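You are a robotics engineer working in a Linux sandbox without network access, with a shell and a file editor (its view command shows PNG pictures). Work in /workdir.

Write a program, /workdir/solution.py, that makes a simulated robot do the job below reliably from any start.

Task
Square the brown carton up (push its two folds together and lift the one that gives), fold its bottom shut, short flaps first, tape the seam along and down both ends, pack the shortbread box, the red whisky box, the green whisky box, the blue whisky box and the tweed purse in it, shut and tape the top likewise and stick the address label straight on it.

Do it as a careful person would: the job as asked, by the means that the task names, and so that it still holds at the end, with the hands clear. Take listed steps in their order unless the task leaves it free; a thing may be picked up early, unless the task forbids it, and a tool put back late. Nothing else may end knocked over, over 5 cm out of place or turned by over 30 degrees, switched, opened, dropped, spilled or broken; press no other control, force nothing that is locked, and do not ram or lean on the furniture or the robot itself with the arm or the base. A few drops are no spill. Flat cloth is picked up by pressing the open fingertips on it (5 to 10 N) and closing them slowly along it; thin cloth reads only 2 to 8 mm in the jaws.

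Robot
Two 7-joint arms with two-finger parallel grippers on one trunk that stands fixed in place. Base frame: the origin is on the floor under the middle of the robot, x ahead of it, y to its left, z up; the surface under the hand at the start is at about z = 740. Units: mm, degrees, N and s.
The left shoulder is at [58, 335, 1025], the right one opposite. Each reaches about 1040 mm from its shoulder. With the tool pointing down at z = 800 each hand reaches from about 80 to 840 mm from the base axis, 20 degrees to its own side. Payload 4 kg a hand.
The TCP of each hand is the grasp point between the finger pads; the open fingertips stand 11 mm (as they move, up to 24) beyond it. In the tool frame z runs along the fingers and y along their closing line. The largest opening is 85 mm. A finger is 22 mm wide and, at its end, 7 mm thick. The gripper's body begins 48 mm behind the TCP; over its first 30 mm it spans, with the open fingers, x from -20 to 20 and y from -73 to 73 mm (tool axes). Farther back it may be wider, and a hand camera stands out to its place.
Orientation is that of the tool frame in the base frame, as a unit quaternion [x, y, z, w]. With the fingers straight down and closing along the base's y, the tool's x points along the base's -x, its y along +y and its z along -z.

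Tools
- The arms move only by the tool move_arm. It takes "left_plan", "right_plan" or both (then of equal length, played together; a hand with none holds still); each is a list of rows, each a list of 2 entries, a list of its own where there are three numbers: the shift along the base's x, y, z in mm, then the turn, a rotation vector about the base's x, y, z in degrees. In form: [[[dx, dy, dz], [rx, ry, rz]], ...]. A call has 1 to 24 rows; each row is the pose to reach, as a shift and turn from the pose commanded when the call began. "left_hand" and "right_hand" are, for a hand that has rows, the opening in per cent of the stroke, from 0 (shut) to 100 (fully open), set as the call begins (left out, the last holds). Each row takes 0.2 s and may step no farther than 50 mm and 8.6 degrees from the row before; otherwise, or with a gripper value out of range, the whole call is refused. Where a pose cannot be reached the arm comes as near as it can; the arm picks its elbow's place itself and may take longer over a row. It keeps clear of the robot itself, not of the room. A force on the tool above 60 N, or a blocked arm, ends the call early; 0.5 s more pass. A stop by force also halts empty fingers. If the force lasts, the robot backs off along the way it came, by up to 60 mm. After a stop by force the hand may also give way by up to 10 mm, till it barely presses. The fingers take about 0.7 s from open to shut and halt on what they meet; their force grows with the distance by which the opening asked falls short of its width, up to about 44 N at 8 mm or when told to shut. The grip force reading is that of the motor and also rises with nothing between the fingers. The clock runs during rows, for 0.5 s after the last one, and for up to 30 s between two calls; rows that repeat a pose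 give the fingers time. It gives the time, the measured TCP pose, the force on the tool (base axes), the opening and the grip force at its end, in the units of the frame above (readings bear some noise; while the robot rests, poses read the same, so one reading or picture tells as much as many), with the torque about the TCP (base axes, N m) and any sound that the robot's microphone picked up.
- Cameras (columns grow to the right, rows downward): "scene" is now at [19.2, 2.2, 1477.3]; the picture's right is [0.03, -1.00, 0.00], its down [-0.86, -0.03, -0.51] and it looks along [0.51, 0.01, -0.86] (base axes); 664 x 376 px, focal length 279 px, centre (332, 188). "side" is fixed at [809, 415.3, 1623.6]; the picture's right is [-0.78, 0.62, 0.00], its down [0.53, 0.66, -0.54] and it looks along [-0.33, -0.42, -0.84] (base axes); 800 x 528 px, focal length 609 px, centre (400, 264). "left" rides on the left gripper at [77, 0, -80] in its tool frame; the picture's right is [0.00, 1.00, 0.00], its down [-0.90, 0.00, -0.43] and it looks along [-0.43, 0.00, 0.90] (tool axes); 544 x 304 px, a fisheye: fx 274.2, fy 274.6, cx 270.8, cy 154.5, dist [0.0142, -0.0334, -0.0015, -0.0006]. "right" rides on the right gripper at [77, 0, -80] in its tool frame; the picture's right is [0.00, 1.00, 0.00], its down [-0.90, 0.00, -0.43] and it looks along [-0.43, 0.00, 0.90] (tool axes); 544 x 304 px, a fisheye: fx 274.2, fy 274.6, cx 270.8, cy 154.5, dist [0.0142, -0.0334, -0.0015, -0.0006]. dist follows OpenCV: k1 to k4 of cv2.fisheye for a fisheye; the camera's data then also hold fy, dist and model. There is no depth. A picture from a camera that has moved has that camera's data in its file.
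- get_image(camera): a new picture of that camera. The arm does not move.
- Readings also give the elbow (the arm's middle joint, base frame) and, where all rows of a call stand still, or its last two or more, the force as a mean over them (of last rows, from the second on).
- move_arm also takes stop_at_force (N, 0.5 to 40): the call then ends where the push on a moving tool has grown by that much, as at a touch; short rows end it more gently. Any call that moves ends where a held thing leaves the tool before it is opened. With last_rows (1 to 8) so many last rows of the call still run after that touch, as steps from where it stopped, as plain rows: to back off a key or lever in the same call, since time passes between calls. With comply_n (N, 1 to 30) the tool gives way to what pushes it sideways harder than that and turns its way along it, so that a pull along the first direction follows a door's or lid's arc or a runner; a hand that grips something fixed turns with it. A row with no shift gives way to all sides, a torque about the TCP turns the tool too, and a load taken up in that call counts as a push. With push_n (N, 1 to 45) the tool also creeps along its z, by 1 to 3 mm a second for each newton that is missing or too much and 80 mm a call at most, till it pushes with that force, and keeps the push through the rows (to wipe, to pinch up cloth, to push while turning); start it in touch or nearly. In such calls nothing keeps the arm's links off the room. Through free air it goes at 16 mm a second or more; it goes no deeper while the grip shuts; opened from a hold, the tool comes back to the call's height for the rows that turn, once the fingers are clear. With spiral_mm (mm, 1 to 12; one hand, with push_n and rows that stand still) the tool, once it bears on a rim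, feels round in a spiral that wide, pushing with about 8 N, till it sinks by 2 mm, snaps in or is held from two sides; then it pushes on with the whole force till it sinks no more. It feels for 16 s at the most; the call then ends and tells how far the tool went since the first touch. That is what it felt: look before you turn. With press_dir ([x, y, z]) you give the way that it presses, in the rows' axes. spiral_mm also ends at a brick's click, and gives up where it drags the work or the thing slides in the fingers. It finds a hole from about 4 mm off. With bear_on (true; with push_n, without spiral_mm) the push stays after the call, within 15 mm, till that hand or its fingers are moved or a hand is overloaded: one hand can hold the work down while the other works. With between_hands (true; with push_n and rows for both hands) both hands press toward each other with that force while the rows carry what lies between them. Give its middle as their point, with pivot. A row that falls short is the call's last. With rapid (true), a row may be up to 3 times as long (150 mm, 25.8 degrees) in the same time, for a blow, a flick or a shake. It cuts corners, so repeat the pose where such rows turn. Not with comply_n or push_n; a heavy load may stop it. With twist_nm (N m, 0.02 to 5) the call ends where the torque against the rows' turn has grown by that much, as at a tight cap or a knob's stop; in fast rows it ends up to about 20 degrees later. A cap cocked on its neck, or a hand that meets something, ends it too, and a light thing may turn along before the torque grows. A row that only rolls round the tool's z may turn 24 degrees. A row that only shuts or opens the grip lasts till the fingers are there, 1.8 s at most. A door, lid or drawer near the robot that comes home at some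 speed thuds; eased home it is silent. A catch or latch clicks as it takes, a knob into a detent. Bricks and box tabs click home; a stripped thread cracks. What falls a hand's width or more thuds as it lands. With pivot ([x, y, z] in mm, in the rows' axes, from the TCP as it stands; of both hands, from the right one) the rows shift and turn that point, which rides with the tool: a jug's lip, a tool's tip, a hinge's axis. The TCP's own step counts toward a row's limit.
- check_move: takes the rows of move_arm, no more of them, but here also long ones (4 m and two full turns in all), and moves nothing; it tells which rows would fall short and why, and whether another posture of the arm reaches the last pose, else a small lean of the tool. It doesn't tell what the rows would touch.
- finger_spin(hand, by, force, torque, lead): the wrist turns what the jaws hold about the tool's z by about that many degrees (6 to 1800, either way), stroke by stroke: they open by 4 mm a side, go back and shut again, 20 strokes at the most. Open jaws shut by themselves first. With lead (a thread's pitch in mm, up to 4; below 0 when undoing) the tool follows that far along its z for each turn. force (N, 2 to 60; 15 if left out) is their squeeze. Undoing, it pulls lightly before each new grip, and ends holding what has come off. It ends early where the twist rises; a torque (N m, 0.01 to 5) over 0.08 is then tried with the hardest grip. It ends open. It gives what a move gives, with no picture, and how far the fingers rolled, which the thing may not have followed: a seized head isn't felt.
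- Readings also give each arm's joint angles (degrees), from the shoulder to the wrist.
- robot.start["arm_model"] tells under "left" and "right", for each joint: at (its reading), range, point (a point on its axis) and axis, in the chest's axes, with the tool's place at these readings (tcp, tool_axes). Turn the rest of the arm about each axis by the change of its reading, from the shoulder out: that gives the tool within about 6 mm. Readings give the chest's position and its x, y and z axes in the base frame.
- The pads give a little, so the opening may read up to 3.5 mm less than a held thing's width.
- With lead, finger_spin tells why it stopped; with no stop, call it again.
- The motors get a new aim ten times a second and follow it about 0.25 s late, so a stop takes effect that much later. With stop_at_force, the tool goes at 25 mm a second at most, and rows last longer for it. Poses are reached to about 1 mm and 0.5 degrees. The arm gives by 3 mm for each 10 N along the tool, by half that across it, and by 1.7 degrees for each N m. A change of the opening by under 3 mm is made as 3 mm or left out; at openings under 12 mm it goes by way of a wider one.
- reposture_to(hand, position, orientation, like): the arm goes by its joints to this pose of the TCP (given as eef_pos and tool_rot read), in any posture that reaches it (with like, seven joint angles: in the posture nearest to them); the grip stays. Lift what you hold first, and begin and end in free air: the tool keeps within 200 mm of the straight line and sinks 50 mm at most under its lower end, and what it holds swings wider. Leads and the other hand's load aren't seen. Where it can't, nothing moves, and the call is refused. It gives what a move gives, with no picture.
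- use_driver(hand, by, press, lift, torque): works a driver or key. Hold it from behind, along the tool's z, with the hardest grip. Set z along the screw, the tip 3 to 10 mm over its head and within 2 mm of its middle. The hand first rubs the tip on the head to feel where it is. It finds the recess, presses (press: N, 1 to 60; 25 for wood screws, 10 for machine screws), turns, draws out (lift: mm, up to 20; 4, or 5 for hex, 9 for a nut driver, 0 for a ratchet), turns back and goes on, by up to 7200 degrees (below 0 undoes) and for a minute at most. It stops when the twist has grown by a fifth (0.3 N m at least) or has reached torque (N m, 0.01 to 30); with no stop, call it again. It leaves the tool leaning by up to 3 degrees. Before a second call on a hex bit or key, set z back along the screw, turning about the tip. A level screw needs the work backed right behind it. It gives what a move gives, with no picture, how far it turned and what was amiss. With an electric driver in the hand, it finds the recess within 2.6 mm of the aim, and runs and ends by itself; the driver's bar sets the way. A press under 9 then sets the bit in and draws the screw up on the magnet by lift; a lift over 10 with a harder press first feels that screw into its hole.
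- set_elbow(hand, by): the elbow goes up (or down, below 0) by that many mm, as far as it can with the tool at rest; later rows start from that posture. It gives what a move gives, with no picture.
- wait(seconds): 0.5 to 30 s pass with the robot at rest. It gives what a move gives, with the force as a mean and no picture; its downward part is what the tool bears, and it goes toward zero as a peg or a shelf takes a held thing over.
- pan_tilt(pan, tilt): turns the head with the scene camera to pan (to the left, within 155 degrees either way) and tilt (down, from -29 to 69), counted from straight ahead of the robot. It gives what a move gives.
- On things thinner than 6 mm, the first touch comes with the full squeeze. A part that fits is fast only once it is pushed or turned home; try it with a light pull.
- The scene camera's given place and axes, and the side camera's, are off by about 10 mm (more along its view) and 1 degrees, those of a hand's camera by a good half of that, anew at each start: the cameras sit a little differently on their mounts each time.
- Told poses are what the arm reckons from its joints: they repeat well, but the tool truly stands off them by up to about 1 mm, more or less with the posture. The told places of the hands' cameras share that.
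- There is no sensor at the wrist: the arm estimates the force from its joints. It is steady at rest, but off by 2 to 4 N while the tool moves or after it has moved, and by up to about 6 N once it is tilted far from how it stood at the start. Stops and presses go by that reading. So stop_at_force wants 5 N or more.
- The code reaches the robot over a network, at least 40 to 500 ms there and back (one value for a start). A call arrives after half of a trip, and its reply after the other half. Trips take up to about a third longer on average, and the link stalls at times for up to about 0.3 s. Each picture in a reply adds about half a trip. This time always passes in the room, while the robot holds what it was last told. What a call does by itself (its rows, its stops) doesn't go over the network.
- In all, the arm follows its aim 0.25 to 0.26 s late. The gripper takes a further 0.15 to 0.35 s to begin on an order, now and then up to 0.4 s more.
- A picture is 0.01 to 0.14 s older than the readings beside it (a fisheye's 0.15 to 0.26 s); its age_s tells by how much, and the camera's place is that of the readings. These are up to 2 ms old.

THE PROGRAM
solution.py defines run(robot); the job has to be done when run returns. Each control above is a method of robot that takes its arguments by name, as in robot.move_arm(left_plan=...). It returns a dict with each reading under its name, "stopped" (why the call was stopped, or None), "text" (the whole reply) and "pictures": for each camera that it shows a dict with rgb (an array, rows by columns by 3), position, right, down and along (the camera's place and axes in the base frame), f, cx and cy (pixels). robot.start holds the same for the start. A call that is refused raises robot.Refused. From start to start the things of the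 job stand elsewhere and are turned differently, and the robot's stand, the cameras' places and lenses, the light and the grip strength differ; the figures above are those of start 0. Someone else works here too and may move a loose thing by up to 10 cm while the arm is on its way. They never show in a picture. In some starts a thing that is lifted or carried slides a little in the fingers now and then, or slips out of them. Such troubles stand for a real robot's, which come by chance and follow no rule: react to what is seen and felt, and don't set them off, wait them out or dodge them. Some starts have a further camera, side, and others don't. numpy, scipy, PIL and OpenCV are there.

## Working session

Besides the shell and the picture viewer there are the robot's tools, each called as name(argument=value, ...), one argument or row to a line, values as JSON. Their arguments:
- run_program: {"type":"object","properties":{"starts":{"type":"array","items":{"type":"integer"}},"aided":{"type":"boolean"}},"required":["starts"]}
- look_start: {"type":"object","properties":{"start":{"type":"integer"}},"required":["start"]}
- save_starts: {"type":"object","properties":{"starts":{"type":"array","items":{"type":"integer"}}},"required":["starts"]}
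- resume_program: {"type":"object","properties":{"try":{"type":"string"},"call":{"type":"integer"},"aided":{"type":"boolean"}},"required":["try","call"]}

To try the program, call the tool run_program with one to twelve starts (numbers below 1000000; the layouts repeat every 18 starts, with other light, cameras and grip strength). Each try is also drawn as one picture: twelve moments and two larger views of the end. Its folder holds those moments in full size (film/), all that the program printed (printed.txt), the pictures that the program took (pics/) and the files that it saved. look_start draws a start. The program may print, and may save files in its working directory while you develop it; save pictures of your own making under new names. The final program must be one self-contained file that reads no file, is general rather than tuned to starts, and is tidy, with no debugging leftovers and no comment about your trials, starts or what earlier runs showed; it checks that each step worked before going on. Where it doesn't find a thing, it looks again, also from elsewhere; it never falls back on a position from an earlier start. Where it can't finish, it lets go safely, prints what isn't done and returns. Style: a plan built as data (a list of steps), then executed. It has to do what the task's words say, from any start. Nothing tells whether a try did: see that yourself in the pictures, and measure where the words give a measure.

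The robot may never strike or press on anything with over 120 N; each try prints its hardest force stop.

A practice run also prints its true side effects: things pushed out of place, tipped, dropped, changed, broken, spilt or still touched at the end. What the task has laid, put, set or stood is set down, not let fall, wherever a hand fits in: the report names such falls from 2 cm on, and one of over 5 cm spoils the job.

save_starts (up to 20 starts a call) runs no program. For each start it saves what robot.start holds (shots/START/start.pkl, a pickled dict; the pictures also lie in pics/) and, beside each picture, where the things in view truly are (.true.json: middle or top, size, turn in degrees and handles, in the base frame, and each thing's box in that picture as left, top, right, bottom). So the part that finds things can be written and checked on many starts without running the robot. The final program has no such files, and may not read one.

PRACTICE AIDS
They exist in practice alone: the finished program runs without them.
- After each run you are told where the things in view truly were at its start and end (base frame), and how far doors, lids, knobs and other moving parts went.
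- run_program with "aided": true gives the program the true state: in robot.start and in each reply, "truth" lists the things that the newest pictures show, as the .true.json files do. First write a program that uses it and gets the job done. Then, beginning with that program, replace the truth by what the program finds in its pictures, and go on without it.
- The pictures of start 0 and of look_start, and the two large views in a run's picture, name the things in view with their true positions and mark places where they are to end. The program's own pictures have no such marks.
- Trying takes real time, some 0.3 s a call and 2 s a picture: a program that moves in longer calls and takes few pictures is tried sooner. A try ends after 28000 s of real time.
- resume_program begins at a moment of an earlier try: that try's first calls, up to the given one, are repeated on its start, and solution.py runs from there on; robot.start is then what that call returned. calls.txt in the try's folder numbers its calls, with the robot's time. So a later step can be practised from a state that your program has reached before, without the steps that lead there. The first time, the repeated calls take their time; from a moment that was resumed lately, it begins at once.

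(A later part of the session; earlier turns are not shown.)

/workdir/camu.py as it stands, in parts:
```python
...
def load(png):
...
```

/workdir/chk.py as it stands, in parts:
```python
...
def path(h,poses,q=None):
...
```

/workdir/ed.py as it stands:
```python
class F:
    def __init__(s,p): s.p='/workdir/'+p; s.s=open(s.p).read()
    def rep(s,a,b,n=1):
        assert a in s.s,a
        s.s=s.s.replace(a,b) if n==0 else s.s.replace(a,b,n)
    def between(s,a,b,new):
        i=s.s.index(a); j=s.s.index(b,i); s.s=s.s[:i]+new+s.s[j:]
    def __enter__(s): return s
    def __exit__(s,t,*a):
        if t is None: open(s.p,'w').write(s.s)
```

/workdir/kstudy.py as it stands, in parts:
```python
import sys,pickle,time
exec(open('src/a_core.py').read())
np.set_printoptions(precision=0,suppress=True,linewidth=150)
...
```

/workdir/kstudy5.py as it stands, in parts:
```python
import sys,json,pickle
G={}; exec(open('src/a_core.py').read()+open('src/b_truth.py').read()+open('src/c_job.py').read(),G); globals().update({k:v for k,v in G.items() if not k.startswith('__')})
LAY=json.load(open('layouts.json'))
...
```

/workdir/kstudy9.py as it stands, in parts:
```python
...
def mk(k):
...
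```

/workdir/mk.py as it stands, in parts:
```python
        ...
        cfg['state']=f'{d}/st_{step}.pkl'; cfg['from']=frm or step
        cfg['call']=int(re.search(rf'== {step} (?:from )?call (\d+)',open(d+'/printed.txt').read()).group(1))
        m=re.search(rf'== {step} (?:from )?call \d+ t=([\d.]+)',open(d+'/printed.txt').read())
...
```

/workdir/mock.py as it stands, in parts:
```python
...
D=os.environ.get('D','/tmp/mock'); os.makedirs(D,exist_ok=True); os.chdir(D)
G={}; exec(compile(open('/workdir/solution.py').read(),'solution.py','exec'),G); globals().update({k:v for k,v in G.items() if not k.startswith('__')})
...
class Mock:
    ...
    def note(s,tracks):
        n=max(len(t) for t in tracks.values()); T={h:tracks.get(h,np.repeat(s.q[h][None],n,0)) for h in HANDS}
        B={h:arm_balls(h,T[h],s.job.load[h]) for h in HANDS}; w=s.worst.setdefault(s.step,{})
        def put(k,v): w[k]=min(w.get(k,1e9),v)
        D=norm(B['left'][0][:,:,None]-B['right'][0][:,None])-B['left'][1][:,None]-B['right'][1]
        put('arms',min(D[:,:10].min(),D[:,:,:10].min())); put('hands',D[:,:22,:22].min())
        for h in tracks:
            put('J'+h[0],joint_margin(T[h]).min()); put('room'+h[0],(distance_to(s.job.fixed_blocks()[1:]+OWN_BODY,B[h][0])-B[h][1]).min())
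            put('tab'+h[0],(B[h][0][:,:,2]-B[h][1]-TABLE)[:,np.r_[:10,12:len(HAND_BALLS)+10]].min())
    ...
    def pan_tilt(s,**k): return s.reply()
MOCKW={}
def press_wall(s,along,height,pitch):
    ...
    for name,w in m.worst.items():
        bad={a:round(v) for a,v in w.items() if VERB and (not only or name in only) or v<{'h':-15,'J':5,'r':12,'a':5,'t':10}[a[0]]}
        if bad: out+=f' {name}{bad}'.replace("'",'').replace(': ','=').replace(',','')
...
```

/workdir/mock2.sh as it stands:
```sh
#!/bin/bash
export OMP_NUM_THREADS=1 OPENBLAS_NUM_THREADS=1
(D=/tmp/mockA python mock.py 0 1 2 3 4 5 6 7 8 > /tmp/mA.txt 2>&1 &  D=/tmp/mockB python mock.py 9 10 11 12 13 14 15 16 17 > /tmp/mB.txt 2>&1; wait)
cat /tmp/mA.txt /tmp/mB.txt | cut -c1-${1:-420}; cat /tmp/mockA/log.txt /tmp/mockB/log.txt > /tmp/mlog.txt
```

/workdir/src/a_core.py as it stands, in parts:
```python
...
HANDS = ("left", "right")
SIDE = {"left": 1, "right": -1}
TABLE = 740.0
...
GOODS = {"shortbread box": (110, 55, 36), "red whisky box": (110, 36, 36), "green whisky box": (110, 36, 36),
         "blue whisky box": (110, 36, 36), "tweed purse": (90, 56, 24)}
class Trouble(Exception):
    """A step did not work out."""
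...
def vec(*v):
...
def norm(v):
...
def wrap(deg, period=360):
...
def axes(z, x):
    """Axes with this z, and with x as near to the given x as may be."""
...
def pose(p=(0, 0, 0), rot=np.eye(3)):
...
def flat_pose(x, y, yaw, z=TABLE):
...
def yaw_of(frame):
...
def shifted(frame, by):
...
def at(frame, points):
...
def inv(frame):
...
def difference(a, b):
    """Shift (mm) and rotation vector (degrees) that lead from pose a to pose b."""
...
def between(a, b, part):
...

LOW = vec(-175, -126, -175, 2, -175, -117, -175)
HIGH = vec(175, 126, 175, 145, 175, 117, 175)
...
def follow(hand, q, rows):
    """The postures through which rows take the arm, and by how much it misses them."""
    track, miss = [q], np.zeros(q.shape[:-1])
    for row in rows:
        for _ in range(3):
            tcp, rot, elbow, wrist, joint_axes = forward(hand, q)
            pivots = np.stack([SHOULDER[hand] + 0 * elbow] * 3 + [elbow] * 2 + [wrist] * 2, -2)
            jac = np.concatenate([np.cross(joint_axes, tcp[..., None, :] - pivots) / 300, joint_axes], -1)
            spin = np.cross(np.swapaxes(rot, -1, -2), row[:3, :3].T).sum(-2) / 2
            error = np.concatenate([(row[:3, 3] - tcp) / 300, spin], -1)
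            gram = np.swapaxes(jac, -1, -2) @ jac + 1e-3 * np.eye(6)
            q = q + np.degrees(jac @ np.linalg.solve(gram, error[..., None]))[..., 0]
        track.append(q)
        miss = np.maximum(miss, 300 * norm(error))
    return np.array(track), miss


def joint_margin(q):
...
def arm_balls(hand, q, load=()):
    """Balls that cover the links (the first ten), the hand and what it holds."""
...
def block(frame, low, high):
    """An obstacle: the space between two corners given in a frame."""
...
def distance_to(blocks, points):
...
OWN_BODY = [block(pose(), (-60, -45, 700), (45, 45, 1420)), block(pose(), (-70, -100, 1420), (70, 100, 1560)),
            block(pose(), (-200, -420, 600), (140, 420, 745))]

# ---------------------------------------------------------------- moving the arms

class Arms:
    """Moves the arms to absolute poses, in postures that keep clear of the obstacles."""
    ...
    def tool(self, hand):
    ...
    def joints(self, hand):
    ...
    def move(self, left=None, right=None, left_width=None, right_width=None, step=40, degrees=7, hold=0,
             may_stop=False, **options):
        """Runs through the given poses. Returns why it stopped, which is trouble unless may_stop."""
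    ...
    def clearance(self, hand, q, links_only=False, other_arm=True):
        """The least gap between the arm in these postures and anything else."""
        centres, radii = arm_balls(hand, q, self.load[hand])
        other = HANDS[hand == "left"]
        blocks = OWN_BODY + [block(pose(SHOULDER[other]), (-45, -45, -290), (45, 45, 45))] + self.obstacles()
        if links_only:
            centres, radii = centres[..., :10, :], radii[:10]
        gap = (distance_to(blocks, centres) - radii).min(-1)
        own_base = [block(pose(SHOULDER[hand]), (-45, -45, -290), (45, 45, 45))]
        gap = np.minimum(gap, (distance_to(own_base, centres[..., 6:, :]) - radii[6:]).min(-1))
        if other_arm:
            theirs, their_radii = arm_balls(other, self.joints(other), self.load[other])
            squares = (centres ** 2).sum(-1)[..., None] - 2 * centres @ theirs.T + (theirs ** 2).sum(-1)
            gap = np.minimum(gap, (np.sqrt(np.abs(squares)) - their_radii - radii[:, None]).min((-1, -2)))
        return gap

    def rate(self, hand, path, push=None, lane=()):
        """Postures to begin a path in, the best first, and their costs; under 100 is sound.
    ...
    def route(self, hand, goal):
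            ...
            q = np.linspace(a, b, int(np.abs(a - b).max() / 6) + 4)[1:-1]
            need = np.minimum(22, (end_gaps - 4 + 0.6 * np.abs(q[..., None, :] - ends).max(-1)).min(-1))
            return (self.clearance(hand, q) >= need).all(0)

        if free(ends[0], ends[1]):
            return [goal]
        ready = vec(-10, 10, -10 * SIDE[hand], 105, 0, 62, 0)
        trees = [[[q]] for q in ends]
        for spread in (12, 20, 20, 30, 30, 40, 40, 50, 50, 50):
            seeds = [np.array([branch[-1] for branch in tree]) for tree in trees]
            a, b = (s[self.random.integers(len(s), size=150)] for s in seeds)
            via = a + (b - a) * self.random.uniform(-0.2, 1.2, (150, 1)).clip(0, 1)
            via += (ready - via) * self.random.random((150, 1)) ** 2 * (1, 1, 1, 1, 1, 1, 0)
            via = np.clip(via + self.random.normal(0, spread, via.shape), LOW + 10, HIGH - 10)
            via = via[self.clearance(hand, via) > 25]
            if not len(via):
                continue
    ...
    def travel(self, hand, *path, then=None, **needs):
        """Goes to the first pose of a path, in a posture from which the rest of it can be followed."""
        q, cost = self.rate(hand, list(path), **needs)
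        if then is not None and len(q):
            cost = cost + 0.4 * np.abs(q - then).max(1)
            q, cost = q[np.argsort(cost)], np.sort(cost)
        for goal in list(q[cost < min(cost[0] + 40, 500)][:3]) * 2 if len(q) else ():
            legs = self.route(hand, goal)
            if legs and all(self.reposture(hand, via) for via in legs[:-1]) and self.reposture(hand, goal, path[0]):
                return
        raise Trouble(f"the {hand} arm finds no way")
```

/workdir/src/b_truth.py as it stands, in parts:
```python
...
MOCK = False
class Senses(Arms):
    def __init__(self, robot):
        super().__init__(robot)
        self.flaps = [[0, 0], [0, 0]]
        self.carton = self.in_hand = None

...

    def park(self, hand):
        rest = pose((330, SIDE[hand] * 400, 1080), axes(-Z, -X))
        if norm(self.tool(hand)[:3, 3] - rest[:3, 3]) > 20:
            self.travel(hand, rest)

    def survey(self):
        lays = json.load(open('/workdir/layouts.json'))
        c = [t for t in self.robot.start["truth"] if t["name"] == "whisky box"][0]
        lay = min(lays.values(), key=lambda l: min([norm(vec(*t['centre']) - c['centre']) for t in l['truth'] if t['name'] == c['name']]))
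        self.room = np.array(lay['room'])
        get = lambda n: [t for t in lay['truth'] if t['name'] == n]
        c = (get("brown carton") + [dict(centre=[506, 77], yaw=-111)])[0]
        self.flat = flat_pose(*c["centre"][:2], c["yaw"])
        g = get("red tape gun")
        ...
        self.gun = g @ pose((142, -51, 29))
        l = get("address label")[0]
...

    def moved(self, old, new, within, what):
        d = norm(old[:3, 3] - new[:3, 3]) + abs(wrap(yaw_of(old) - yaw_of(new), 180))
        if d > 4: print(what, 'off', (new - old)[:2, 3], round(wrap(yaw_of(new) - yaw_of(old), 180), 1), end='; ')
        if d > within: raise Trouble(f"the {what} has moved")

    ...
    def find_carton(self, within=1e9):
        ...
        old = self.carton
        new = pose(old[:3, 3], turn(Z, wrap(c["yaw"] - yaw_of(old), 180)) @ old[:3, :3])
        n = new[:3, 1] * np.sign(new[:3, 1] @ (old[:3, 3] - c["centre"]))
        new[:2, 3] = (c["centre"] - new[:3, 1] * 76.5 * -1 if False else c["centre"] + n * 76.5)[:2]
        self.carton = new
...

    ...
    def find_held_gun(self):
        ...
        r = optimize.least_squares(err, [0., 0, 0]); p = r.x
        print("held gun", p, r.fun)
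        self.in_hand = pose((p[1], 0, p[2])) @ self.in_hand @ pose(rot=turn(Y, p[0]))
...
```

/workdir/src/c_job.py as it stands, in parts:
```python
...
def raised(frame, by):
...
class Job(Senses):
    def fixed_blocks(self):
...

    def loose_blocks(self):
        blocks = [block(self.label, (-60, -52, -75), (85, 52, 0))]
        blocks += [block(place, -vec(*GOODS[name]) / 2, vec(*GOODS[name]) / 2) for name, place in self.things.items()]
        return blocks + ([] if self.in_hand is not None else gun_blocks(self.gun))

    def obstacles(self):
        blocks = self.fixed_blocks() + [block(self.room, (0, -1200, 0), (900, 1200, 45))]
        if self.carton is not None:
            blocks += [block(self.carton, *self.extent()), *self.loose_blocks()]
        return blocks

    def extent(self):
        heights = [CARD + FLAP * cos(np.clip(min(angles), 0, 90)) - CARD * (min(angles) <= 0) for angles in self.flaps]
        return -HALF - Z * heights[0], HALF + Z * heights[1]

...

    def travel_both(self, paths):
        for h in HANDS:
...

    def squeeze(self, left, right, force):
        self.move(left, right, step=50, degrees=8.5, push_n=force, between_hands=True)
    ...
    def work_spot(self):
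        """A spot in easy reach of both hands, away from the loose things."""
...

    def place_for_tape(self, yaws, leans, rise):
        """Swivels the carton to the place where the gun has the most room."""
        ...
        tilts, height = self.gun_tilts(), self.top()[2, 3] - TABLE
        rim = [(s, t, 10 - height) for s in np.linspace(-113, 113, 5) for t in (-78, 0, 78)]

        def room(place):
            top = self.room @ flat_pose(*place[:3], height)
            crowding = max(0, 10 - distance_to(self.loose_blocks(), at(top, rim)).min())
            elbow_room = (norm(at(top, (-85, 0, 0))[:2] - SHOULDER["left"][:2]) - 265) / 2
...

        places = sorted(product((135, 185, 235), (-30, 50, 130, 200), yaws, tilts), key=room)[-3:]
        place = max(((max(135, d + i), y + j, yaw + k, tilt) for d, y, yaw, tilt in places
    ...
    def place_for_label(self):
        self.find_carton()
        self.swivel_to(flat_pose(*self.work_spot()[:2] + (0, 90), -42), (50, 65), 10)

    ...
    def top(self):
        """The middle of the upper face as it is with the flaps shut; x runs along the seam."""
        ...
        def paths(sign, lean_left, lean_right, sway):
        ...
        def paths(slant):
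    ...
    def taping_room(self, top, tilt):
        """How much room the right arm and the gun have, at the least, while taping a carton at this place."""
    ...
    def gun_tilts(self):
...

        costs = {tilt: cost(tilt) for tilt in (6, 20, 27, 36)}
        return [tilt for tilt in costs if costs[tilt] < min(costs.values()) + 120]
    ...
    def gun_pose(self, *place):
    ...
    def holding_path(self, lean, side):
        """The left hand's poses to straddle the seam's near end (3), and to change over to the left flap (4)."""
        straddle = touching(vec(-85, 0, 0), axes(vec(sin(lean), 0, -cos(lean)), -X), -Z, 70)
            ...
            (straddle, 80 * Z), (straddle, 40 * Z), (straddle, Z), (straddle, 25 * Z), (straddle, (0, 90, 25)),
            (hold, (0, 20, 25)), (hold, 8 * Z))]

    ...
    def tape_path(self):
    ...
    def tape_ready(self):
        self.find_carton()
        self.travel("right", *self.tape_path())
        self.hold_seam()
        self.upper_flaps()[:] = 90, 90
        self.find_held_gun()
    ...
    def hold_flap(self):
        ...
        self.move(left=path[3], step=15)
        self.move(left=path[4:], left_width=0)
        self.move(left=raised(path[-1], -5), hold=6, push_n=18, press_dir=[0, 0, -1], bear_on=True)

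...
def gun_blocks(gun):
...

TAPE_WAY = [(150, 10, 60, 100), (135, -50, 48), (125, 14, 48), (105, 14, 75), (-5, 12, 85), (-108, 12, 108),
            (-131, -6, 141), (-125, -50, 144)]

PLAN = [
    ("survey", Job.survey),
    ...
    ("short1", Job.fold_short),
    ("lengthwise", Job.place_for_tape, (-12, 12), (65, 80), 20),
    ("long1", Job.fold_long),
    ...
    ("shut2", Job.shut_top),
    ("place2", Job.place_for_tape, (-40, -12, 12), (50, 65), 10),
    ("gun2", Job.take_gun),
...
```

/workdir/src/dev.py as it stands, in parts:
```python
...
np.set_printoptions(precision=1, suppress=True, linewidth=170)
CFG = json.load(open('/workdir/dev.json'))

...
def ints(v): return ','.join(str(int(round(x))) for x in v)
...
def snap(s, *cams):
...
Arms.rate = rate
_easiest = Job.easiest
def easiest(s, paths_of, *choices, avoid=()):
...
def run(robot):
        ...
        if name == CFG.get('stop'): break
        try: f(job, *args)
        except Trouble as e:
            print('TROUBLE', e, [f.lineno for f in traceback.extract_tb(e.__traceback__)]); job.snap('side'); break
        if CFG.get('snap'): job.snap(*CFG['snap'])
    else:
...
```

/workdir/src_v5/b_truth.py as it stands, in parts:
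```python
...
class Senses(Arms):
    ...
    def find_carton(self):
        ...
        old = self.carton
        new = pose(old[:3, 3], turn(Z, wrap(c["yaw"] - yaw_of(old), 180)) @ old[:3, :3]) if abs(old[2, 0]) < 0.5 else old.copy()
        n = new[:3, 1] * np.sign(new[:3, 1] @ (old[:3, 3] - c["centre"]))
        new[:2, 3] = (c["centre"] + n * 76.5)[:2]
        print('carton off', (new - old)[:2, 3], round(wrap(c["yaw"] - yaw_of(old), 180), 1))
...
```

```bash
cd /workdir && python - <<'E'
from ed import F
with F('src/dev.py') as f:
    f.rep("_easiest = Job","""_route = Arms.route
def route(s, hand, goal):
    r = _route(s, hand, goal)
    if r is None:
        for q in (s.joints(hand), goal):
            c, rad = arm_balls(hand, q, s.load[hand]); D = np.array([distance_to([b], c) - rad for b in OWN_BODY + s.obstacles()])
            LOG.write(f'  NOROUTE {hand} q {ints(q)} gap {s.clearance(hand, q):.0f} static {D.min():.0f} at {np.unravel_index(D.argmin(), D.shape)}\\n'.replace('np.int64', ''))
    return r
Arms.route = route
_easiest = Job""")
E
python mk.py; export OMP_NUM_THREADS=1; (D=/tmp/mockA python mock.py 12 14 2 >/dev/null & D=/tmp/mockB python mock.py 16 7 13 > /dev/null; wait); cat /tmp/mock[AB]/log.txt > /tmp/mlog.txt; grep -B1 NOROUTE /tmp/mlog.txt | cut -c1-130 | awk '!s[$0]++' | head -20; grep -A2 '== label\|== stick' /tmp/mlog.txt | grep easiest | cut -c1-200; grep -A8 '== shut2' /tmp/mockB/log.txt | grep easiest | cut -c1-160;  grep -A14 '== ready2' /tmp/mlog.txt | grep rate | tr '\n' ' '
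```

```text
  rate right 224
  NOROUTE right q 29,56,28,67,157,-101,4 gap 23 static 23 at ((14), (24))
  NOROUTE right q 1,87,-42,37,99,-84,-94 gap 16 static 16 at ((15), (22))
  easiest 652:[-20,1] 661:[-30,1] 675:[-30,-1] 964:[-20,-1] 10001:[-60,-1] 10001:[-45,-1] 10001:[-45,1] 10175:[-60,1]
  easiest 90:[-20,1] 91:[-30,-1] 91:[-30,1] 107:[-60,-1] 119:[-60,1] 194:[-20,-1] 298:[-45,-1] 298:[-45,1]
  easiest 0:[180] 10000:[0]
  easiest 1:[1] 4:[-1]
  easiest 324:[-45,1] 479:[-45,-1] 700:[-30,-1] 700:[-30,1] 726:[-60,1] 752:[-60,-1] 1088:[-20,-1] 1088:[-20,1]
  easiest 4:[180] 10000:[0]
  easiest 11:[-1] 11:[1]
  easiest 5:[(18,22)] 8:[(24,12)] 11:[(30,12)] 14:[(24,0)] 16:[(30,0)]
  easiest 6009:[(18,22)] 10985:[(24,0)] 11082:[(30,0)] 15452:[(30,12)] 15551:[(24,12)]
  easiest 0:[(24,12)] 1:[(18,22)] 1:[(24,0)] 1:[(30,12)] 2:[(30,0)]
  easiest 0:[(24,0)] 0:[(30,0)] 1:[(24,12)] 4:[(30,12)] 24:[(18,22)]
  easiest 49:[(24,0)] 78:[(30,0)] 128:[(24,12)] 142:[(18,22)] 180:[(30,12)]
  easiest 1379:[(24,12)] 4991:[(18,22)] 10000:[(24,0)] 10000:[(30,0)] 10828:[(30,12)]
  easiest 0:[(24,0)] 0:[(30,0)] 3:[(24,12)] 7:[(30,12)] 25:[(18,22)]
  easiest 1:[(24,0)] 1:[(24,12)] 1:[(30,12)] 2:[(30,0)] 3:[(18,22)]
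  easiest 8:[(24,0)] 11:[(30,0)] 25:[(24,12)] 45:[(18,22)] 45:[(30,12)]
  easiest 6755:[(18,22)] 10437:[(24,0)] 10485:[(30,0)] 14583:[(30,12)] 14714:[(24,12)]
  easiest 2:[(24,0)] 3:[(24,12)] 3:[(30,0)] 5:[(30,12)] 13:[(18,22)]
  easiest 2:[(24,0)] 2:[(24,12)] 2:[(30,0)] 4:[(30,12)] 16:[(18,22)]
  rate right 512   rate left 9   rate right 2   rate left 0   rate left 0   rate left 0   rate right 207   rate left 68   rate left 91   rate left 64   rate left 83   rate left 67   rate left 89   rate left 64   rate right 208   rate left 167   rate left 201   rate left 162   rate left 196   rate left 166   rate left 199   rate left 162   rate right 500   rate left 2   rate right 2   rate left 17   rate left 15   rate left 17   rate left 2   rate right 207   rate left 8   rate left 11   rate left 42   rate left 44   rate left 4   rate left 4   rate left 4   rate right 212   rate left 103   rate left 112   rate left 176   rate left 187   rate left 58   rate left 65   rate left 58 
```

```bash
cd /workdir && python - <<'E'
from ed import F
with F('src/a_core.py') as f:
    f.rep('''            centres, radii = centres[..., :10, :], radii[:10]
''','''            centres, radii = centres[..., :10, :], radii[:10]
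        else:
            blocks.append(block(pose(), (150, -1200, TABLE - 100), (1200, 1200, TABLE + 40)))
''')
with F('src/b_truth.py') as f:
    f.rep("self.carton = self.in_hand = None","self.carton = self.gun = self.label = self.in_hand = None\n        self.things = {}")
with F('src/c_job.py') as f:
    f.between("    def loose_blocks","    def extent",'''    def loose_blocks(self):
        blocks = [block(place, -vec(*GOODS[name]) / 2, vec(*GOODS[name]) / 2) for name, place in self.things.items()]
        if self.label is not None:
            blocks += [block(self.label, (-57, -38, -5), (57, 38, 0)), block(self.label, (-35, -50, -75), (85, 50, -62)),
                       block(self.label, (-28, -23, -75), (57, 23, 0))]
        if self.gun is not None and self.in_hand is None:
            blocks += gun_blocks(self.gun)
        return blocks

    def obstacles(self):
        carton = [] if self.carton is None else [block(self.carton, *self.extent())]
        return self.fixed_blocks() + self.loose_blocks() + carton

''')
    f.rep("flat_pose(*self.work_spot()[:2] + (0, 90), -42)","flat_pose(*at(self.room, (np.clip(500 - self.room[0, 3], 160, 250), 200, 0))[:2], -45)")
with F('mock.py') as f:
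    f.rep("def put(k,v): w[k]=min(w.get(k,1e9),v)","def put(k,v):\n            if v<w.get(k,1e9): w[k]=v; WH[s.step,k]=[x.lineno for x in traceback.extract_stack() if x.filename=='solution.py'][0]-OFF")
    f.rep("MOCKW={}","MOCKW={}; WH={}; OFF=open('/workdir/solution.py').read().split('# ---------------------------------------------------------------- the job')[0].count('\\n')-2")
    f.rep("bad={a:round(v) for","bad={a:f'{round(v)}@{WH[name,a]}' for")
    f.rep("'t':10}","'t':5}")
E
python mk.py && ./mock2.sh
```

```text
0 t=1116 cpu=40  pack5{rooml=-1@514}
1 t=1139 cpu=39  bottomup{roomr=12@206}
2 t=947 cpu=26  tape2: TROUBLE Trouble('short') [1019, 305] onside{roomr=9@206} upright{roomr=8@206} pack5{rooml=-26@514} tape2{arms=-50@469 hands=-38@469 Jl=-12@469}
3 t=1151 cpu=36  pack5{rooml=-5@514}
4 t=1153 cpu=37  square{roomr=0@103} tape1{roomr=11@468} upright{roomr=8@206} pack1{rooml=-8@514} tape2{roomr=-11@461}
5 t=1122 cpu=38  bottomup{Jr=2@206} upright{Jr=-1@206 roomr=11@206} spread{Jr=-1@481}
6 t=1076 cpu=30  pack5{rooml=-41@514}
7 t=1129 cpu=30  pack5{Jr=-11@512 roomr=12@514} shut2{arms=-36@313 hands=-36@313} stick{roomr=-4@567}
8 t=1142 cpu=33  pack5{rooml=-6@512} stick{roomr=-3@567}
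9 t=1108 cpu=38  upright{roomr=11@206} pack1{rooml=10@514}
10 t=1123 cpu=37  lengthwise{Jl=4@224} pack5{rooml=-4@514} ready2{roomr=3@417} tape2{Jr=4@468 roomr=-7@450} back2{Jr=4@381}
11 t=1093 cpu=30  upright{roomr=6@206} label{roomr=-6@542} stick{roomr=2@567}
12 t=877 cpu=34  ready2: TROUBLE Trouble('the right arm finds no way') [967, 421] upright{roomr=11@206} pack5{rooml=-1@514}
13 t=1083 cpu=37  upright{roomr=12@206} pack1{rooml=-14@511} pack2{Jl=5@511}
14 t=1172 cpu=35  upright{roomr=8@206} pack1{rooml=-4@512} pack5{rooml=-4@514} tape2{arms=-22@469 Jl=-8@469} back2{arms=-23@381 roomr=12@381} place3{Jl=-8@228} stick{roomr=0@567}
15 t=1109 cpu=30  pack1{rooml=-11@514} stick{roomr=0@567}
16 t=882 cpu=29  ready2: TROUBLE Trouble('the right arm finds no way') [967, 421] tape1{roomr=7@468} upright{roomr=8@206}
17 t=1101 cpu=31  upright{Jr=3@206 roomr=8@206} spread{Jr=3@481} pack5{rooml=-17@514}
```

```bash
cd /workdir && for n in 103 206 313 450 461 468 469 511 512 542 567; do sed -n ${n}p src/c_job.py | cut -c1-150; done; grep -B2 NOROUTE /tmp/mlog.txt | cut -c1-130 | awk '!s[$0]++' | head -20; awk '/^== survey/{k++} k==8' /tmp/mockA/log.txt | sed -n '/== pack5/,/== place2/p' | cut -c1-150 | sed 's/F0,0,0//g' | head -40
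```

```text
        self.lay_flat()
        self.carry(self.work_spot(), angle, np.degrees(np.arctan(across[0] / across[1])), leans, phases, rise)
        self.travel_both({"left": left, "right": short})
        along = self.press_wall(125, -38, 48)
        along = self.press_wall(end - 11, height - 9, 143)
        self.move(right=[self.gun_pose(-145, -40, 125), self.gun_pose(-150, 40, 110)], step=12)
        self.move(left=shifted(self.aim["left"], Z * 70 + self.top()[:3, 1] * 50), step=20)
        self.move(**{h: [raised(grasp, 45), grasp]}, step=20)
        self.grip(**{h: width - 4})
        self.move(right=grasp, step=8)
        self.travel("right", *paths(yaw)["right"])
== ready1
  rate right 176
  NOROUTE right q 29,56,28,67,157,-101,4 gap 28 static 28 at ((5), (8))
  NOROUTE right q 1,87,-42,37,99,-84,-94 gap 16 static 16 at ((22), (22))
--
  rate right 181
  NOROUTE right q 33,53,37,78,155,-97,12 gap 28 static 28 at ((5), (8))
  NOROUTE right q -6,82,-42,53,100,-85,-85 gap 16 static 16 at ((22), (22))
== pack5
  easiest 87:['right',-1,-1,(0,0)] 87:['right',1,1,(0,0)] 88:['right',-1,1,(0,0)] 88:['right',1,-1,(0,0)] 10000:['left',-1,-1,(0,0)] 10000:['left',-1,
  rate right 87
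  rate left 2
235 l330,400,1080  w44 r330,-400,1080  w0   q -89,34,-118,104,29,93,149 -89,34,-118,104,29,93,149
236 l330,400,1080  w44 r330,-400,1080  w78   q -89,34,-118,104,29,93,149 -89,34,-118,104,29,93,149
  rate right 87
237 l330,400,1080  w44 r596,2,1123  w78   q -89,34,-118,104,29,93,149 -3,40,-55,54,13,77,51
238 l330,400,1080  w44 r721,-56,844  w78   q -89,34,-118,104,29,93,149 18,74,-37,17,35,92,8
239 l330,400,1080  w44 r739,-56,764  w78   q -89,34,-118,104,29,93,149 23,87,-36,-4,36,96,15
240 l330,400,1080  w44 r738,-56,764  w52   q -89,34,-118,104,29,93,149 24,89,-36,-9,36,98,17
241 l330,400,1080  w44 r501,-91,964  w52   q -89,34,-118,104,29,93,149 16,31,-20,82,11,69,-114
242 l330,400,1080  w44 r480,-95,964  w52   q -89,34,-118,104,29,93,149 18,28,-17,86,9,67,-127
243 l330,400,1080  w44 r480,-95,831  w52   q -89,34,-118,104,29,93,149 20,38,-15,97,13,47,-130
244 l330,400,1080  w44 r480,-95,800  w52   q -89,34,-118,104,29,93,149 20,41,-14,98,14,42,-131
245 l330,400,1080  w44 r480,-95,800  w64   q -89,34,-118,104,29,93,149 20,41,-14,98,14,42,-131
246 l330,400,1080  w44 r480,-95,958  w64   q -89,34,-118,104,29,93,149 18,28,-17,87,9,66,-127
== shut2
  easiest 49:[(24,0)] 78:[(30,0)] 128:[(24,12)] 142:[(18,22)] 180:[(30,12)]
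  easiest 1379:[(24,12)] 4991:[(18,22)] 10000:[(24,0)] 10000:[(30,0)] 10828:[(30,12)]
  rate left 8
  rate right 49
  rate left 6
  rate right 459
  easiest 0:[(24,0)] 0:[(30,0)] 3:[(24,12)] 7:[(30,12)] 25:[(18,22)]
  easiest 1:[(24,0)] 1:[(24,12)] 1:[(30,12)] 2:[(30,0)] 3:[(18,22)]
247 l330,400,1080  w85 r480,-95,958  w0   q -89,34,-118,104,29,93,149 18,28,-17,87,9,66,-127
  rate left 8
248 l648,48,1427  w85 r480,-95,958  w0   q -43,45,-97,83,-42,12,93 18,28,-17,87,9,66,-127
249 l811,25,1263  w85 r480,-95,958  w0   q -18,51,-85,71,-81,-32,62 18,28,-17,87,9,66,-127
250 l540,-79,958  w85 r480,-95,958  w0   q 13,58,-71,56,-130,-86,25 18,28,-17,87,9,66,-127
  rate right 49
251 l540,-79,958  w85 r416,193,1080  w0   q 13,58,-71,56,-130,-86,25 3,28,-55,106,-51,6,-122
252 l540,-79,958  w85 r297,-115,959  w0   q 13,58,-71,56,-130,-86,25 -14,27,-101,130,-124,-68,-116
253 l454,-79,850  w85 r386,-115,862  w0   q 10,60,-68,83,-125,-67,7 -4,41,-75,131,-99,-62,-123
254 l454,-79,850  w85 r353,-115,972  w0   q 10,60,-68,83,-125,-67,7 -19,28,-97,124,-122,-68,-105
  rate right 0
255 l454,-79,850  w85 r419,-356,1049  w0   q 10,60,-68,83,-125,-67,7 -32,6,-72,125,-122,-70,-119
256 l454,-79,850  w85 r624,-179,1107  w0   q 10,60,-68,83,-125,-67,7 -35,13,-59,116,-72,-13,-104
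257 l454,-79,850  w85 r450,-250,962  w0   q 10,60,-68,83,-125,-67,7 -39,23,-43,106,-10,56,-87
```

```bash
cd /workdir && python - <<'E'
from ed import F
with F('src/a_core.py') as f:
    f.rep("LOW = vec(-175, -126, -175, 2,","LOW = vec(-175, -126, -175, 12,")
    f.rep("for spread in (12, 20, 20, 30, 30, 40, 40, 50, 50, 50):","for spread in (8, 12, 20, 20, 30, 30, 40, 40, 50, 50) * 2:")
    f.rep('''            blocks.append(block(pose(), (150, -1200, TABLE - 100), (1200, 1200, TABLE + 40)))''','''            blocks += OUT_OF_BOUNDS''')
    f.rep('''

# ---------------------------------------------------------------- moving the arms''','''OUT_OF_BOUNDS = [block(pose(), (150, -1200, 600), (1200, 1200, TABLE + 40)),
                 block(pose(), (800, -1200, 1250), (1200, 1200, 2000)),
                 block(pose(), (-900, -1200, 1650), (1200, 1200, 2400))]


# ---------------------------------------------------------------- moving the arms''')
    f.rep('''        raise Trouble(f"the {hand} arm finds no way")
''','''        raise Trouble(f"the {hand} arm finds no way")

    def travel_both(self, paths):
        q = self.rate("left", paths["left"])[0][:1]
        if (self.clearance("left", q) < np.minimum(10, self.clearance("left", q, other_arm=False))).any():
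            self.park("right")
        for h in HANDS:
            self.travel(h, *paths[h])

    def park(self, *hands):
        for h in hands:
            rest = pose((330, SIDE[h] * 400, 1080), axes(-Z, -X))
            if norm(self.tool(h)[:3, 3] - rest[:3, 3]) > 20:
                self.travel(h, rest)
''')
with F('src/b_truth.py') as f:
    f.between("    def park","    def survey","")
with F('src/c_job.py') as f:
    f.between("    def travel_both","    def squeeze","")
    f.rep('''(hold, (0, 20, 25)), (hold, 8 * Z))]''','''(hold, (0, 20, 25)), (hold, 8 * Z), (hold, (0, 30, 70)))]''')
    f.rep('''and to change over to the left flap (4)."""''','''change to the left flap (4) and leave (1)."""''')
    f.rep("path[4:], left_width=0","path[4:7], left_width=0"); f.rep("raised(path[-1], -5)","raised(path[6], -5)")
    f.rep('''shifted(self.aim["left"], Z * 70 + self.top()[:3, 1] * 50), step=20)''','''self.holding_path(*self.holding)[7], step=20)''')
    f.between("TAPE_WAY = [","PLAN = [",'''TAPE_WAY = [(70, 120, 80, 60), (150, 10, 60, 100), (142, -38, 48), (125, 14, 48), (105, 14, 75), (-5, 12, 85),
            (-108, 12, 108), (-131, -9, 143), (-125, -46, 143), (-145, -40, 125), (-140, 40, 110)]


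''')
    f.rep('''        self.travel("right", *self.tape_path())
''','''        self.travel("right", *self.tape_path())
        self.move(right=self.tape_path()[1])
''')
    f.rep("self.move(right=[self.gun_pose(-145, -40, 125), self.gun_pose(-150, 40, 110)], step=12)","self.move(right=self.tape_path()[-2:], step=12)")
with F('mock.py') as f:
    f.rep("put('room'+h[0],(distance_to(s.job.fixed_blocks()[1:]+OWN_BODY,B[h][0])-B[h][1]).min())","D=np.array([(distance_to([b],B[h][0])-B[h][1]).min(0) for b in s.job.fixed_blocks()[1:]+OWN_BODY]); put('room'+h[0],D.min(),'b%d/%d'%np.unravel_index(D.argmin(),D.shape))")
    f.rep("put('J'+h[0],joint_margin(T[h]).min())","put('J'+h[0],joint_margin(T[h]).min(),'j%d'%(1+np.minimum(T[h]-LOW,HIGH-T[h]).min(0).argmin()))")
    f.rep("def put(k,v):","def put(k,v,x=''):"); f.rep("=[x.lineno for x in traceback.extract_stack() if x.filename=='solution.py'][0]-OFF","=str([x.lineno for x in traceback.extract_stack() if x.filename=='solution.py'][0]-OFF)+x")
E
python mk.py && ./mock2.sh;  grep '^place' /tmp/mlog.txt | cut -c6-30 | paste - - - - - - 
```

```text
0 t=1110 cpu=38  onside{rooml=-1@202b5/8} pack5{rooml=-1@511b9/23} gun2{roomr=11@365b1/8} back2{roomr=1@382b1/8} place3{roomr=1@224b1/8}
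1 t=1140 cpu=46  bottomup{roomr=12@202b7/8}
2 t=1132 cpu=41  upright{roomr=8@202b7/8} pack5{rooml=-26@511b9/23} tape2{arms=-50@458 Jl=0@466j6} back2{arms=0@377} place3{Jl=0@224j6}
3 t=1127 cpu=48  survey{Jl=5@-70j4} pack5{rooml=-5@511b4/23}
4 t=1130 cpu=46  survey{Jr=4@-70j4} square{roomr=0@99b1/8} upright{roomr=8@202b7/8} pack1{rooml=-8@511b4/23}
5 t=1143 cpu=39  bottomup{Jr=2@202j4} upright{Jr=-1@202j4 roomr=11@202b7/8} spread{Jr=-1@478j4}
6 t=1053 cpu=38  pack5{rooml=-41@511b9/23}
7 t=1164 cpu=40  stick{roomr=-4@564b9/22}
8 t=1125 cpu=45  pack1{roomr=12@511b1/8} pack5{rooml=-6@509b4/13} stick{roomr=-3@564b9/22}
9 t=1090 cpu=40  upright{roomr=11@202b7/8} pack1{rooml=10@511b9/22}
10 t=1119 cpu=44  tape1{roomr=0@446b2/26} pack5{rooml=-4@511b9/22} ready2{roomr=3@414b7/6} tape2{roomr=-6@447b7/5}
11 t=1129 cpu=44  upright{roomr=6@202b7/9} label{roomr=-6@539b7/16} stick{roomr=2@564b7/16}
12 t=1130 cpu=45  tape1{roomr=10@446b2/26} onside{rooml=11@202b5/8} upright{roomr=11@202b7/8} pack5{rooml=-1@511b9/23}
13 t=1069 cpu=44  upright{roomr=12@202b7/8} pack1{rooml=-14@508b4/10} pack2{Jl=5@508j4}
14 t=1142 cpu=38  upright{roomr=8@202b7/8} pack1{rooml=-4@509b9/12} pack5{rooml=-4@511b9/23} tape2{arms=-19@457} stick{roomr=0@564b9/22}
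15 t=1118 cpu=37  pack1{rooml=-11@511b4/23} stick{roomr=0@564b9/22}
16 t=1129 cpu=39  upright{roomr=8@202b7/8}
17 t=1152 cpu=43  upright{Jr=3@202j4 roomr=8@202b7/8} spread{Jr=3@478j4} pack5{rooml=-17@511b9/23} tape2{Jl=4@453j4}
 (155, 200, 4, 36) 14 [6,	 (155, 175, 12, 27) 19 [6	 (135, 130, 12, 36) 15 [6	 (155, 130, 12, 27) 18 [6	 (135, 25, 4, 36) 9 [6, 2	 (235, 105, -48, 27) 12 [
 (135, 105, -4, 36) 25 [6	 (165, 105, -4, 27) 23 [6	 (135, 25, 4, 36) 9 [6, 2	 (155, 25, 4, 20) 19 [6, 	 (135, 130, 4, 36) 13 [6,	 (155, 105, 12, 27) 18 [6
 (135, 130, 12, 36) 20 [6	 (155, 50, 4, 27) 23 [6, 	 (135, 130, 4, 36) 19 [6,	 (155, 105, 12, 27) 22 [6	 (135, 130, 12, 36) 10 [6	 (135, 50, 12, 20) 21 [6,
 (135, 25, 4, 36) 11 [6, 	 (185, 105, -12, 6) 19 [6	 (165, 50, -4, 36) 3 [6, 	 (165, 50, 4, 27) 9 [6, 2	 (135, 130, 4, 27) 10 [6,	 (135, 50, 12, 20) 20 [6,
 (155, 175, -4, 36) 11 [6	 (155, 75, 12, 27) 21 [6,	 (135, 105, -4, 36) 16 [6	 (155, -5, 12, 27) 20 [6,	 (135, 75, -4, 36) 18 [6,	 (235, 105, -48, 27) 12 [
 (135, 130, 20, 36) 16 [6	 (155, 105, 4, 27) 20 [6,	 (135, 105, 4, 36) 9 [6, 	 (135, -5, 12, 20) 20 [6,	 (135, 105, 12, 36) 7 [6,	 (135, -30, 20, 27) 19 [6
```

```bash
cd /workdir && python - <<'E'
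from ed import F
with F('src/c_job.py') as f:
    f.rep('''        rim = [(s, t, 10 - height) for s in np.linspace(-113, 113, 5) for t in (-78, 0, 78)]
''','''        corners = np.concatenate([at(inv(into), half * vec(*product((-1, 1), (-1, 1), [0])))
                                  for into, half in self.loose_blocks()])
''')
    f.rep('''max(0, 10 - distance_to(self.loose_blocks(), at(top, rim)).min())''','''max(0, 20 - distance_to([block(top, (-113, -78, -300), (113, 78, 0))], corners).min())''')
    f.rep("TAPE_WAY = [(70, 120, 80, 60),","TAPE_WAY = [(40, 100, 85, 90),")
E
python mk.py; cat > kstudy10.py <<'E'
from kstudy9 import *
for k,pl in ((0,(135,75,20,36)),(2,(135,-55,12,20)),(16,(135,-55,20,27))):
    j=mk(k); top=j.room@flat_pose(*pl[:3],179); W=list(G['TAPE_WAY'])
    out=[]
    for i in range(len(W)):
        G['TAPE_WAY']=[W[i],W[i]]; out.append(round(j.taping_room(top,pl[3])))
    G['TAPE_WAY']=W; print(k,out,round(j.taping_room(top,pl[3])))
E
python kstudy10.py
```

```text
0 [27, 32, 68, 67, 88, 81, 38, 24, 29, 27, 25] 10
2 [39, 25, 22, 50, 34, 80, 55, 28, 32, 33, 42] -12
16 [14, 26, 44, 56, 42, 76, 60, 39, 39, 43, 47] 3
```

```bash
cd /workdir && python - <<'E'
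from ed import F
with F('src/c_job.py') as f:
    f.rep("TAPE_WAY = [(40, 100, 85, 90), ","TAPE_WAY = [")
    f.rep('''        self.travel("right", *self.tape_path())
        self.move(right=self.tape_path()[1])
''','''        self.travel("right", self.gun_pose(80, 100, 80, 90), then=self.rate("right", self.tape_path())[0][0])
        self.travel("right", *self.tape_path())
''')
E
python mk.py && ./mock2.sh | sed 's/ pack.{room[^}]*}//g';  grep '^place' /tmp/mlog.txt | cut -c6-30 | paste - - - - - - 
```

```text
0 t=1095 cpu=39  ready1{roomr=1@415b1/15} gun2{roomr=11@366b1/8} back2{roomr=1@383b1/8} place3{roomr=1@225b1/8}
1 t=1127 cpu=42  bottomup{roomr=12@202b7/8} ready1{roomr=-4@414b1/15}
2 t=878 cpu=31  ready2: TROUBLE Trouble('the left arm finds no way') [977, 965, 424] ready1{roomr=-1@414b1/17} onside{roomr=9@202b7/8} upright{roomr=8@202b7/8}
3 t=1156 cpu=35  survey{Jl=5@-70j4}
4 t=1134 cpu=35  survey{Jr=4@-70j4} square{roomr=0@99b1/8} ready1{roomr=-4@414b1/15} upright{roomr=8@202b7/8}
5 t=1145 cpu=34  bottomup{Jr=2@202j4} upright{Jr=-1@202j4 roomr=11@202b7/8} spread{Jr=-1@479j4}
6 t=1062 cpu=33 
7 t=1150 cpu=36  stick{roomr=-4@565b9/22}
8 t=1166 cpu=40  ready1{roomr=-4@414b1/15} stick{roomr=-3@565b9/22}
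9 t=1111 cpu=37  ready1{roomr=-1@414b1/17} upright{roomr=11@202b7/8}
10 t=1134 cpu=40  lengthwise{Jl=4@221j4} ready1{roomr=-2@415b1/15} ready2{roomr=11@415b7/6} tape2{roomr=6@448b7/5}
11 t=1131 cpu=37  ready1{roomr=-4@414b1/15} upright{roomr=6@202b7/9} label{roomr=-6@540b7/16} stick{roomr=2@565b7/16}
12 t=1116 cpu=38  ready1{roomr=1@414b1/15} upright{roomr=11@202b7/8}
13 t=1070 cpu=35  ready1{roomr=-5@415b1/17} upright{roomr=12@202b7/8} pack2{Jl=5@509j4}
14 t=1176 cpu=32  upright{roomr=8@202b7/8} tape2{arms=4@459} stick{roomr=0@565b9/22}
15 t=1125 cpu=33  ready1{roomr=-4@414b1/15} stick{roomr=0@565b9/22}
16 t=1100 cpu=32  ready1{roomr=-4@414b1/15} upright{roomr=8@202b7/8}
17 t=1125 cpu=37  ready1{roomr=-4@414b1/15} upright{Jr=3@202j4 roomr=8@202b7/8} spread{Jr=3@479j4} tape2{Jl=4@454j4}
 (135, 75, 20, 36) 22 [6,	 (155, 175, 12, 27) 19 [6	 (135, -5, 20, 36) 15 [6,	 (155, 130, 12, 27) 18 [6	 (135, -55, 12, 27) 21 [6	 (255, 105, -48, 20) 13 [
 (135, 75, 4, 36) 24 [6, 	 (165, 105, -4, 27) 23 [6	 (135, -55, 20, 36) 21 [6	 (155, 25, 4, 20) 19 [6, 	 (135, 105, 4, 36) 20 [6,	 (155, 105, 12, 27) 18 [6
 (135, 50, 12, 36) 24 [6,	 (155, 50, 4, 27) 23 [6, 	 (135, 75, 12, 36) 24 [6,	 (155, 105, 12, 27) 22 [6	 (135, -55, 20, 27) 24 [6	 (155, 25, 12, 20) 21 [6,
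 (135, -55, 12, 27) 24 [6	 (185, 105, -12, 6) 19 [6	 (155, 50, 12, 36) 8 [6, 	 (165, 50, 4, 27) 9 [6, 2	 (135, -55, 20, 36) 23 [6	 (155, -30, 12, 20) 22 [6
 (135, 75, 20, 36) 23 [6,	 (155, 50, 12, 27) 21 [6,	 (135, -30, 20, 27) 24 [6	 (155, -5, 12, 27) 22 [6,	 (135, -30, 12, 36) 21 [6	 (235, 105, -40, 27) 13 [
 (135, 25, 20, 36) 24 [6,	 (155, 105, 4, 27) 20 [6,	 (135, -55, 20, 27) 22 [6	 (135, -5, 12, 20) 20 [6,	 (135, -55, 20, 27) 23 [6	 (135, -30, 20, 27) 19 [6
```

```bash
cd /workdir && python - <<'E'
from ed import F
with F('src/c_job.py') as f:
    f.rep("self.gun_pose(80, 100, 80, 90)","self.gun_pose(30, 90, 85, 100)")
    f.rep("Job.place_for_tape, (-40, -12, 12),","Job.place_for_tape,"); f.rep("Job.place_for_tape, (-12, 12),","Job.place_for_tape,")
    f.rep("def place_for_tape(self, yaws, leans","def place_for_tape(self, leans")
    f.rep("product((135, 185, 235), (-30, 50, 130, 200), yaws, tilts)","product((135, 175), (-30, 30, 90, 150), (-18, -3, 12), tilts)")
    f.rep("(6, 20, 27, 36)","(8, 20, 27, 36)")
E
python mk.py && ./mock2.sh | sed 's/ pack.{room[^}]*}//g; s/ upright{roomr[^}]*}//';  grep '^place' /tmp/mlog.txt | cut -c6-30 | paste - - - - - - 
```

```text
0 t=1113 cpu=35  gun2{roomr=11@366b1/8} back2{roomr=1@383b1/8} place3{roomr=1@225b1/8}
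1 t=1124 cpu=40  bottomup{roomr=12@202b7/8}
2 t=1084 cpu=33  onside{roomr=9@202b7/8}
3 t=1122 cpu=42  survey{Jl=5@-70j4}
4 t=1128 cpu=42  survey{Jr=4@-70j4} square{roomr=0@99b1/8} ready2{roomr=12@415b7/7} tape2{roomr=12@447b7/7}
5 t=1126 cpu=41  bottomup{Jr=2@202j4} upright{Jr=-1@202j4 roomr=11@202b7/8} spread{Jr=-1@479j4} tape2{roomr=5@448b7/4}
6 t=1064 cpu=44 
7 t=1144 cpu=45  stick{roomr=-4@565b9/22}
8 t=1162 cpu=38  stick{roomr=-4@565b9/22}
9 t=1111 cpu=35 
10 t=1113 cpu=39  tape1{roomr=8@447b2/26} onside{roomr=8@202b8/3} tape2{roomr=11@448b7/4}
11 t=1103 cpu=35  label{roomr=-6@540b7/16} stick{roomr=2@565b7/16}
12 t=1138 cpu=44 
13 t=1068 cpu=42  pack2{Jl=5@509j4}
14 t=1113 cpu=40  stick{roomr=0@565b9/22}
15 t=1122 cpu=43  stick{roomr=0@565b9/22}
16 t=1103 cpu=41 
17 t=1102 cpu=36  upright{Jr=3@202j4 roomr=8@202b7/8} spread{Jr=3@479j4} ready2{roomr=5@415b7/7} tape2{roomr=5@447b7/7}
 (135, 65, 20, 36) 22 [8,	 (155, 175, 5, 27) 17 [8,	 (135, -5, 20, 36) 15 [8,	 (155, 125, 12, 27) 18 [8	 (135, -55, 12, 27) 21 [8	 (155, 55, -3, 8) 14 [8, 
 (135, 90, -3, 36) 24 [8,	 (155, 125, 5, 20) 24 [8,	 (135, -55, 20, 36) 21 [8	 (155, 30, 4, 20) 19 [8, 	 (135, 115, 4, 36) 19 [8,	 (175, 115, -3, 27) 19 [8
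 (135, 55, 12, 36) 24 [8,	 (155, 55, 4, 27) 23 [8, 	 (135, 90, 12, 36) 24 [8,	 (135, 90, 12, 27) 22 [8,	 (135, -55, 20, 36) 24 [8	 (155, 65, 4, 20) 21 [8, 
 (135, -55, 12, 27) 24 [8	 (135, 65, 5, 20) 20 [8, 	 (155, 30, 5, 36) 9 [8, 2	 (175, 65, 4, 27) 9 [8, 2	 (135, -55, 20, 36) 23 [8	 (155, 5, 12, 20) 21 [8, 
 (135, 65, 20, 36) 24 [8,	 (155, 65, 12, 27) 21 [8,	 (135, -30, 20, 27) 24 [8	 (175, 90, -3, 27) 18 [8,	 (135, -30, 12, 36) 21 [8	 (135, 90, -3, 20) 18 [8,
 (135, 30, 20, 36) 24 [8,	 (155, 65, 12, 27) 21 [8,	 (135, -55, 20, 27) 22 [8	 (135, 5, 12, 20) 20 [8, 	 (135, 65, 5, 36) 19 [8, 	 (175, 65, -3, 27) 18 [8,
```

```bash
cd /workdir && python - <<'E'
from ed import F
with F('src/b_truth.py') as f:
    f.rep('''180)) @ old[:3, :3])
''','''180)) @ old[:3, :3]) if abs(old[2, 0]) < 0.5 else old.copy()
''')
    f.rep('''(c["centre"] - new[:3, 1] * 76.5 * -1 if False else c["centre"] + n * 76.5)''','''(c["centre"] + n * 76.5)''')
    f.rep("+ abs(wrap(yaw_of(old) - yaw_of(new), 180))","+ abs(wrap(difference(old, new)[1][2], 180))")
    f.rep("round(wrap(yaw_of(new) - yaw_of(old), 180), 1)","round(wrap(difference(old, new)[1][2], 180))")
    f.rep("if d > 4: print(what, 'off', (new - old)[:2, 3],","if d > 7: print(what, 'off', ints((new - old)[:2, 3]),")
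    f.rep('''        print("held gun", p, r.fun)''','''        print("held gun", p)''')
with F('src/dev.py') as f:
    f.between("        try: f(job, *args)","        if CFG.get('snap')",'''        try:
            for _ in range(3):
                try: f(job, *args); break
                except Trouble as e:
                    if 'has moved' not in str(e): raise
                    print(e, end='; ')
        except Trouble as e:
            say(name, 'TROUBLE', e, [f.lineno for f in traceback.extract_tb(e.__traceback__)]); job.snap('side', 'scene'); break
''')
    f.rep("CFG = json","""import builtins
say = builtins.print
def print(*a, **k): builtins.print(*a, **k, file=sys.stdout if MOCK else OUT, flush=True)
import sys
OUT = open('out.txt', 'w')
CFG = json""")
with F('mk.py') as f:
    f.rep("open(d+'/printed.txt').read()","''.join(open(p).read() for p in (d+'/printed.txt',d+'/out.txt') if os.path.exists(p))",0)
E
python mk.py snap=0 goods=1 && python mock.py 4 | cut -c1-100
```

```text
Traceback (most recent call last):
  File "/workdir/mock.py", line 56, in <module>
    print(k,f't={m.t:.0f} cpu={time.process_time()-t0:.0f}',out,flush=True)
    ~~~~~^^^^^^^^^^^^^^^^^^^^^^^^^^^^^^^^^^^^^^^^^^^^^^^^^^^^^^^^^^^^^^^^^^
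  File "solution.py", line 1212, in print
    def print(*a, **k): builtins.print(*a, **k, file=sys.stdout if MOCK else OUT, flush=True)
                        ~~~~~~~~~~~~~~^^^^^^^^^^^^^^^^^^^^^^^^^^^^^^^^^^^^^^^^^^^^^^^^^^^^^^^
TypeError: print() got multiple values for keyword argument 'flush'
```

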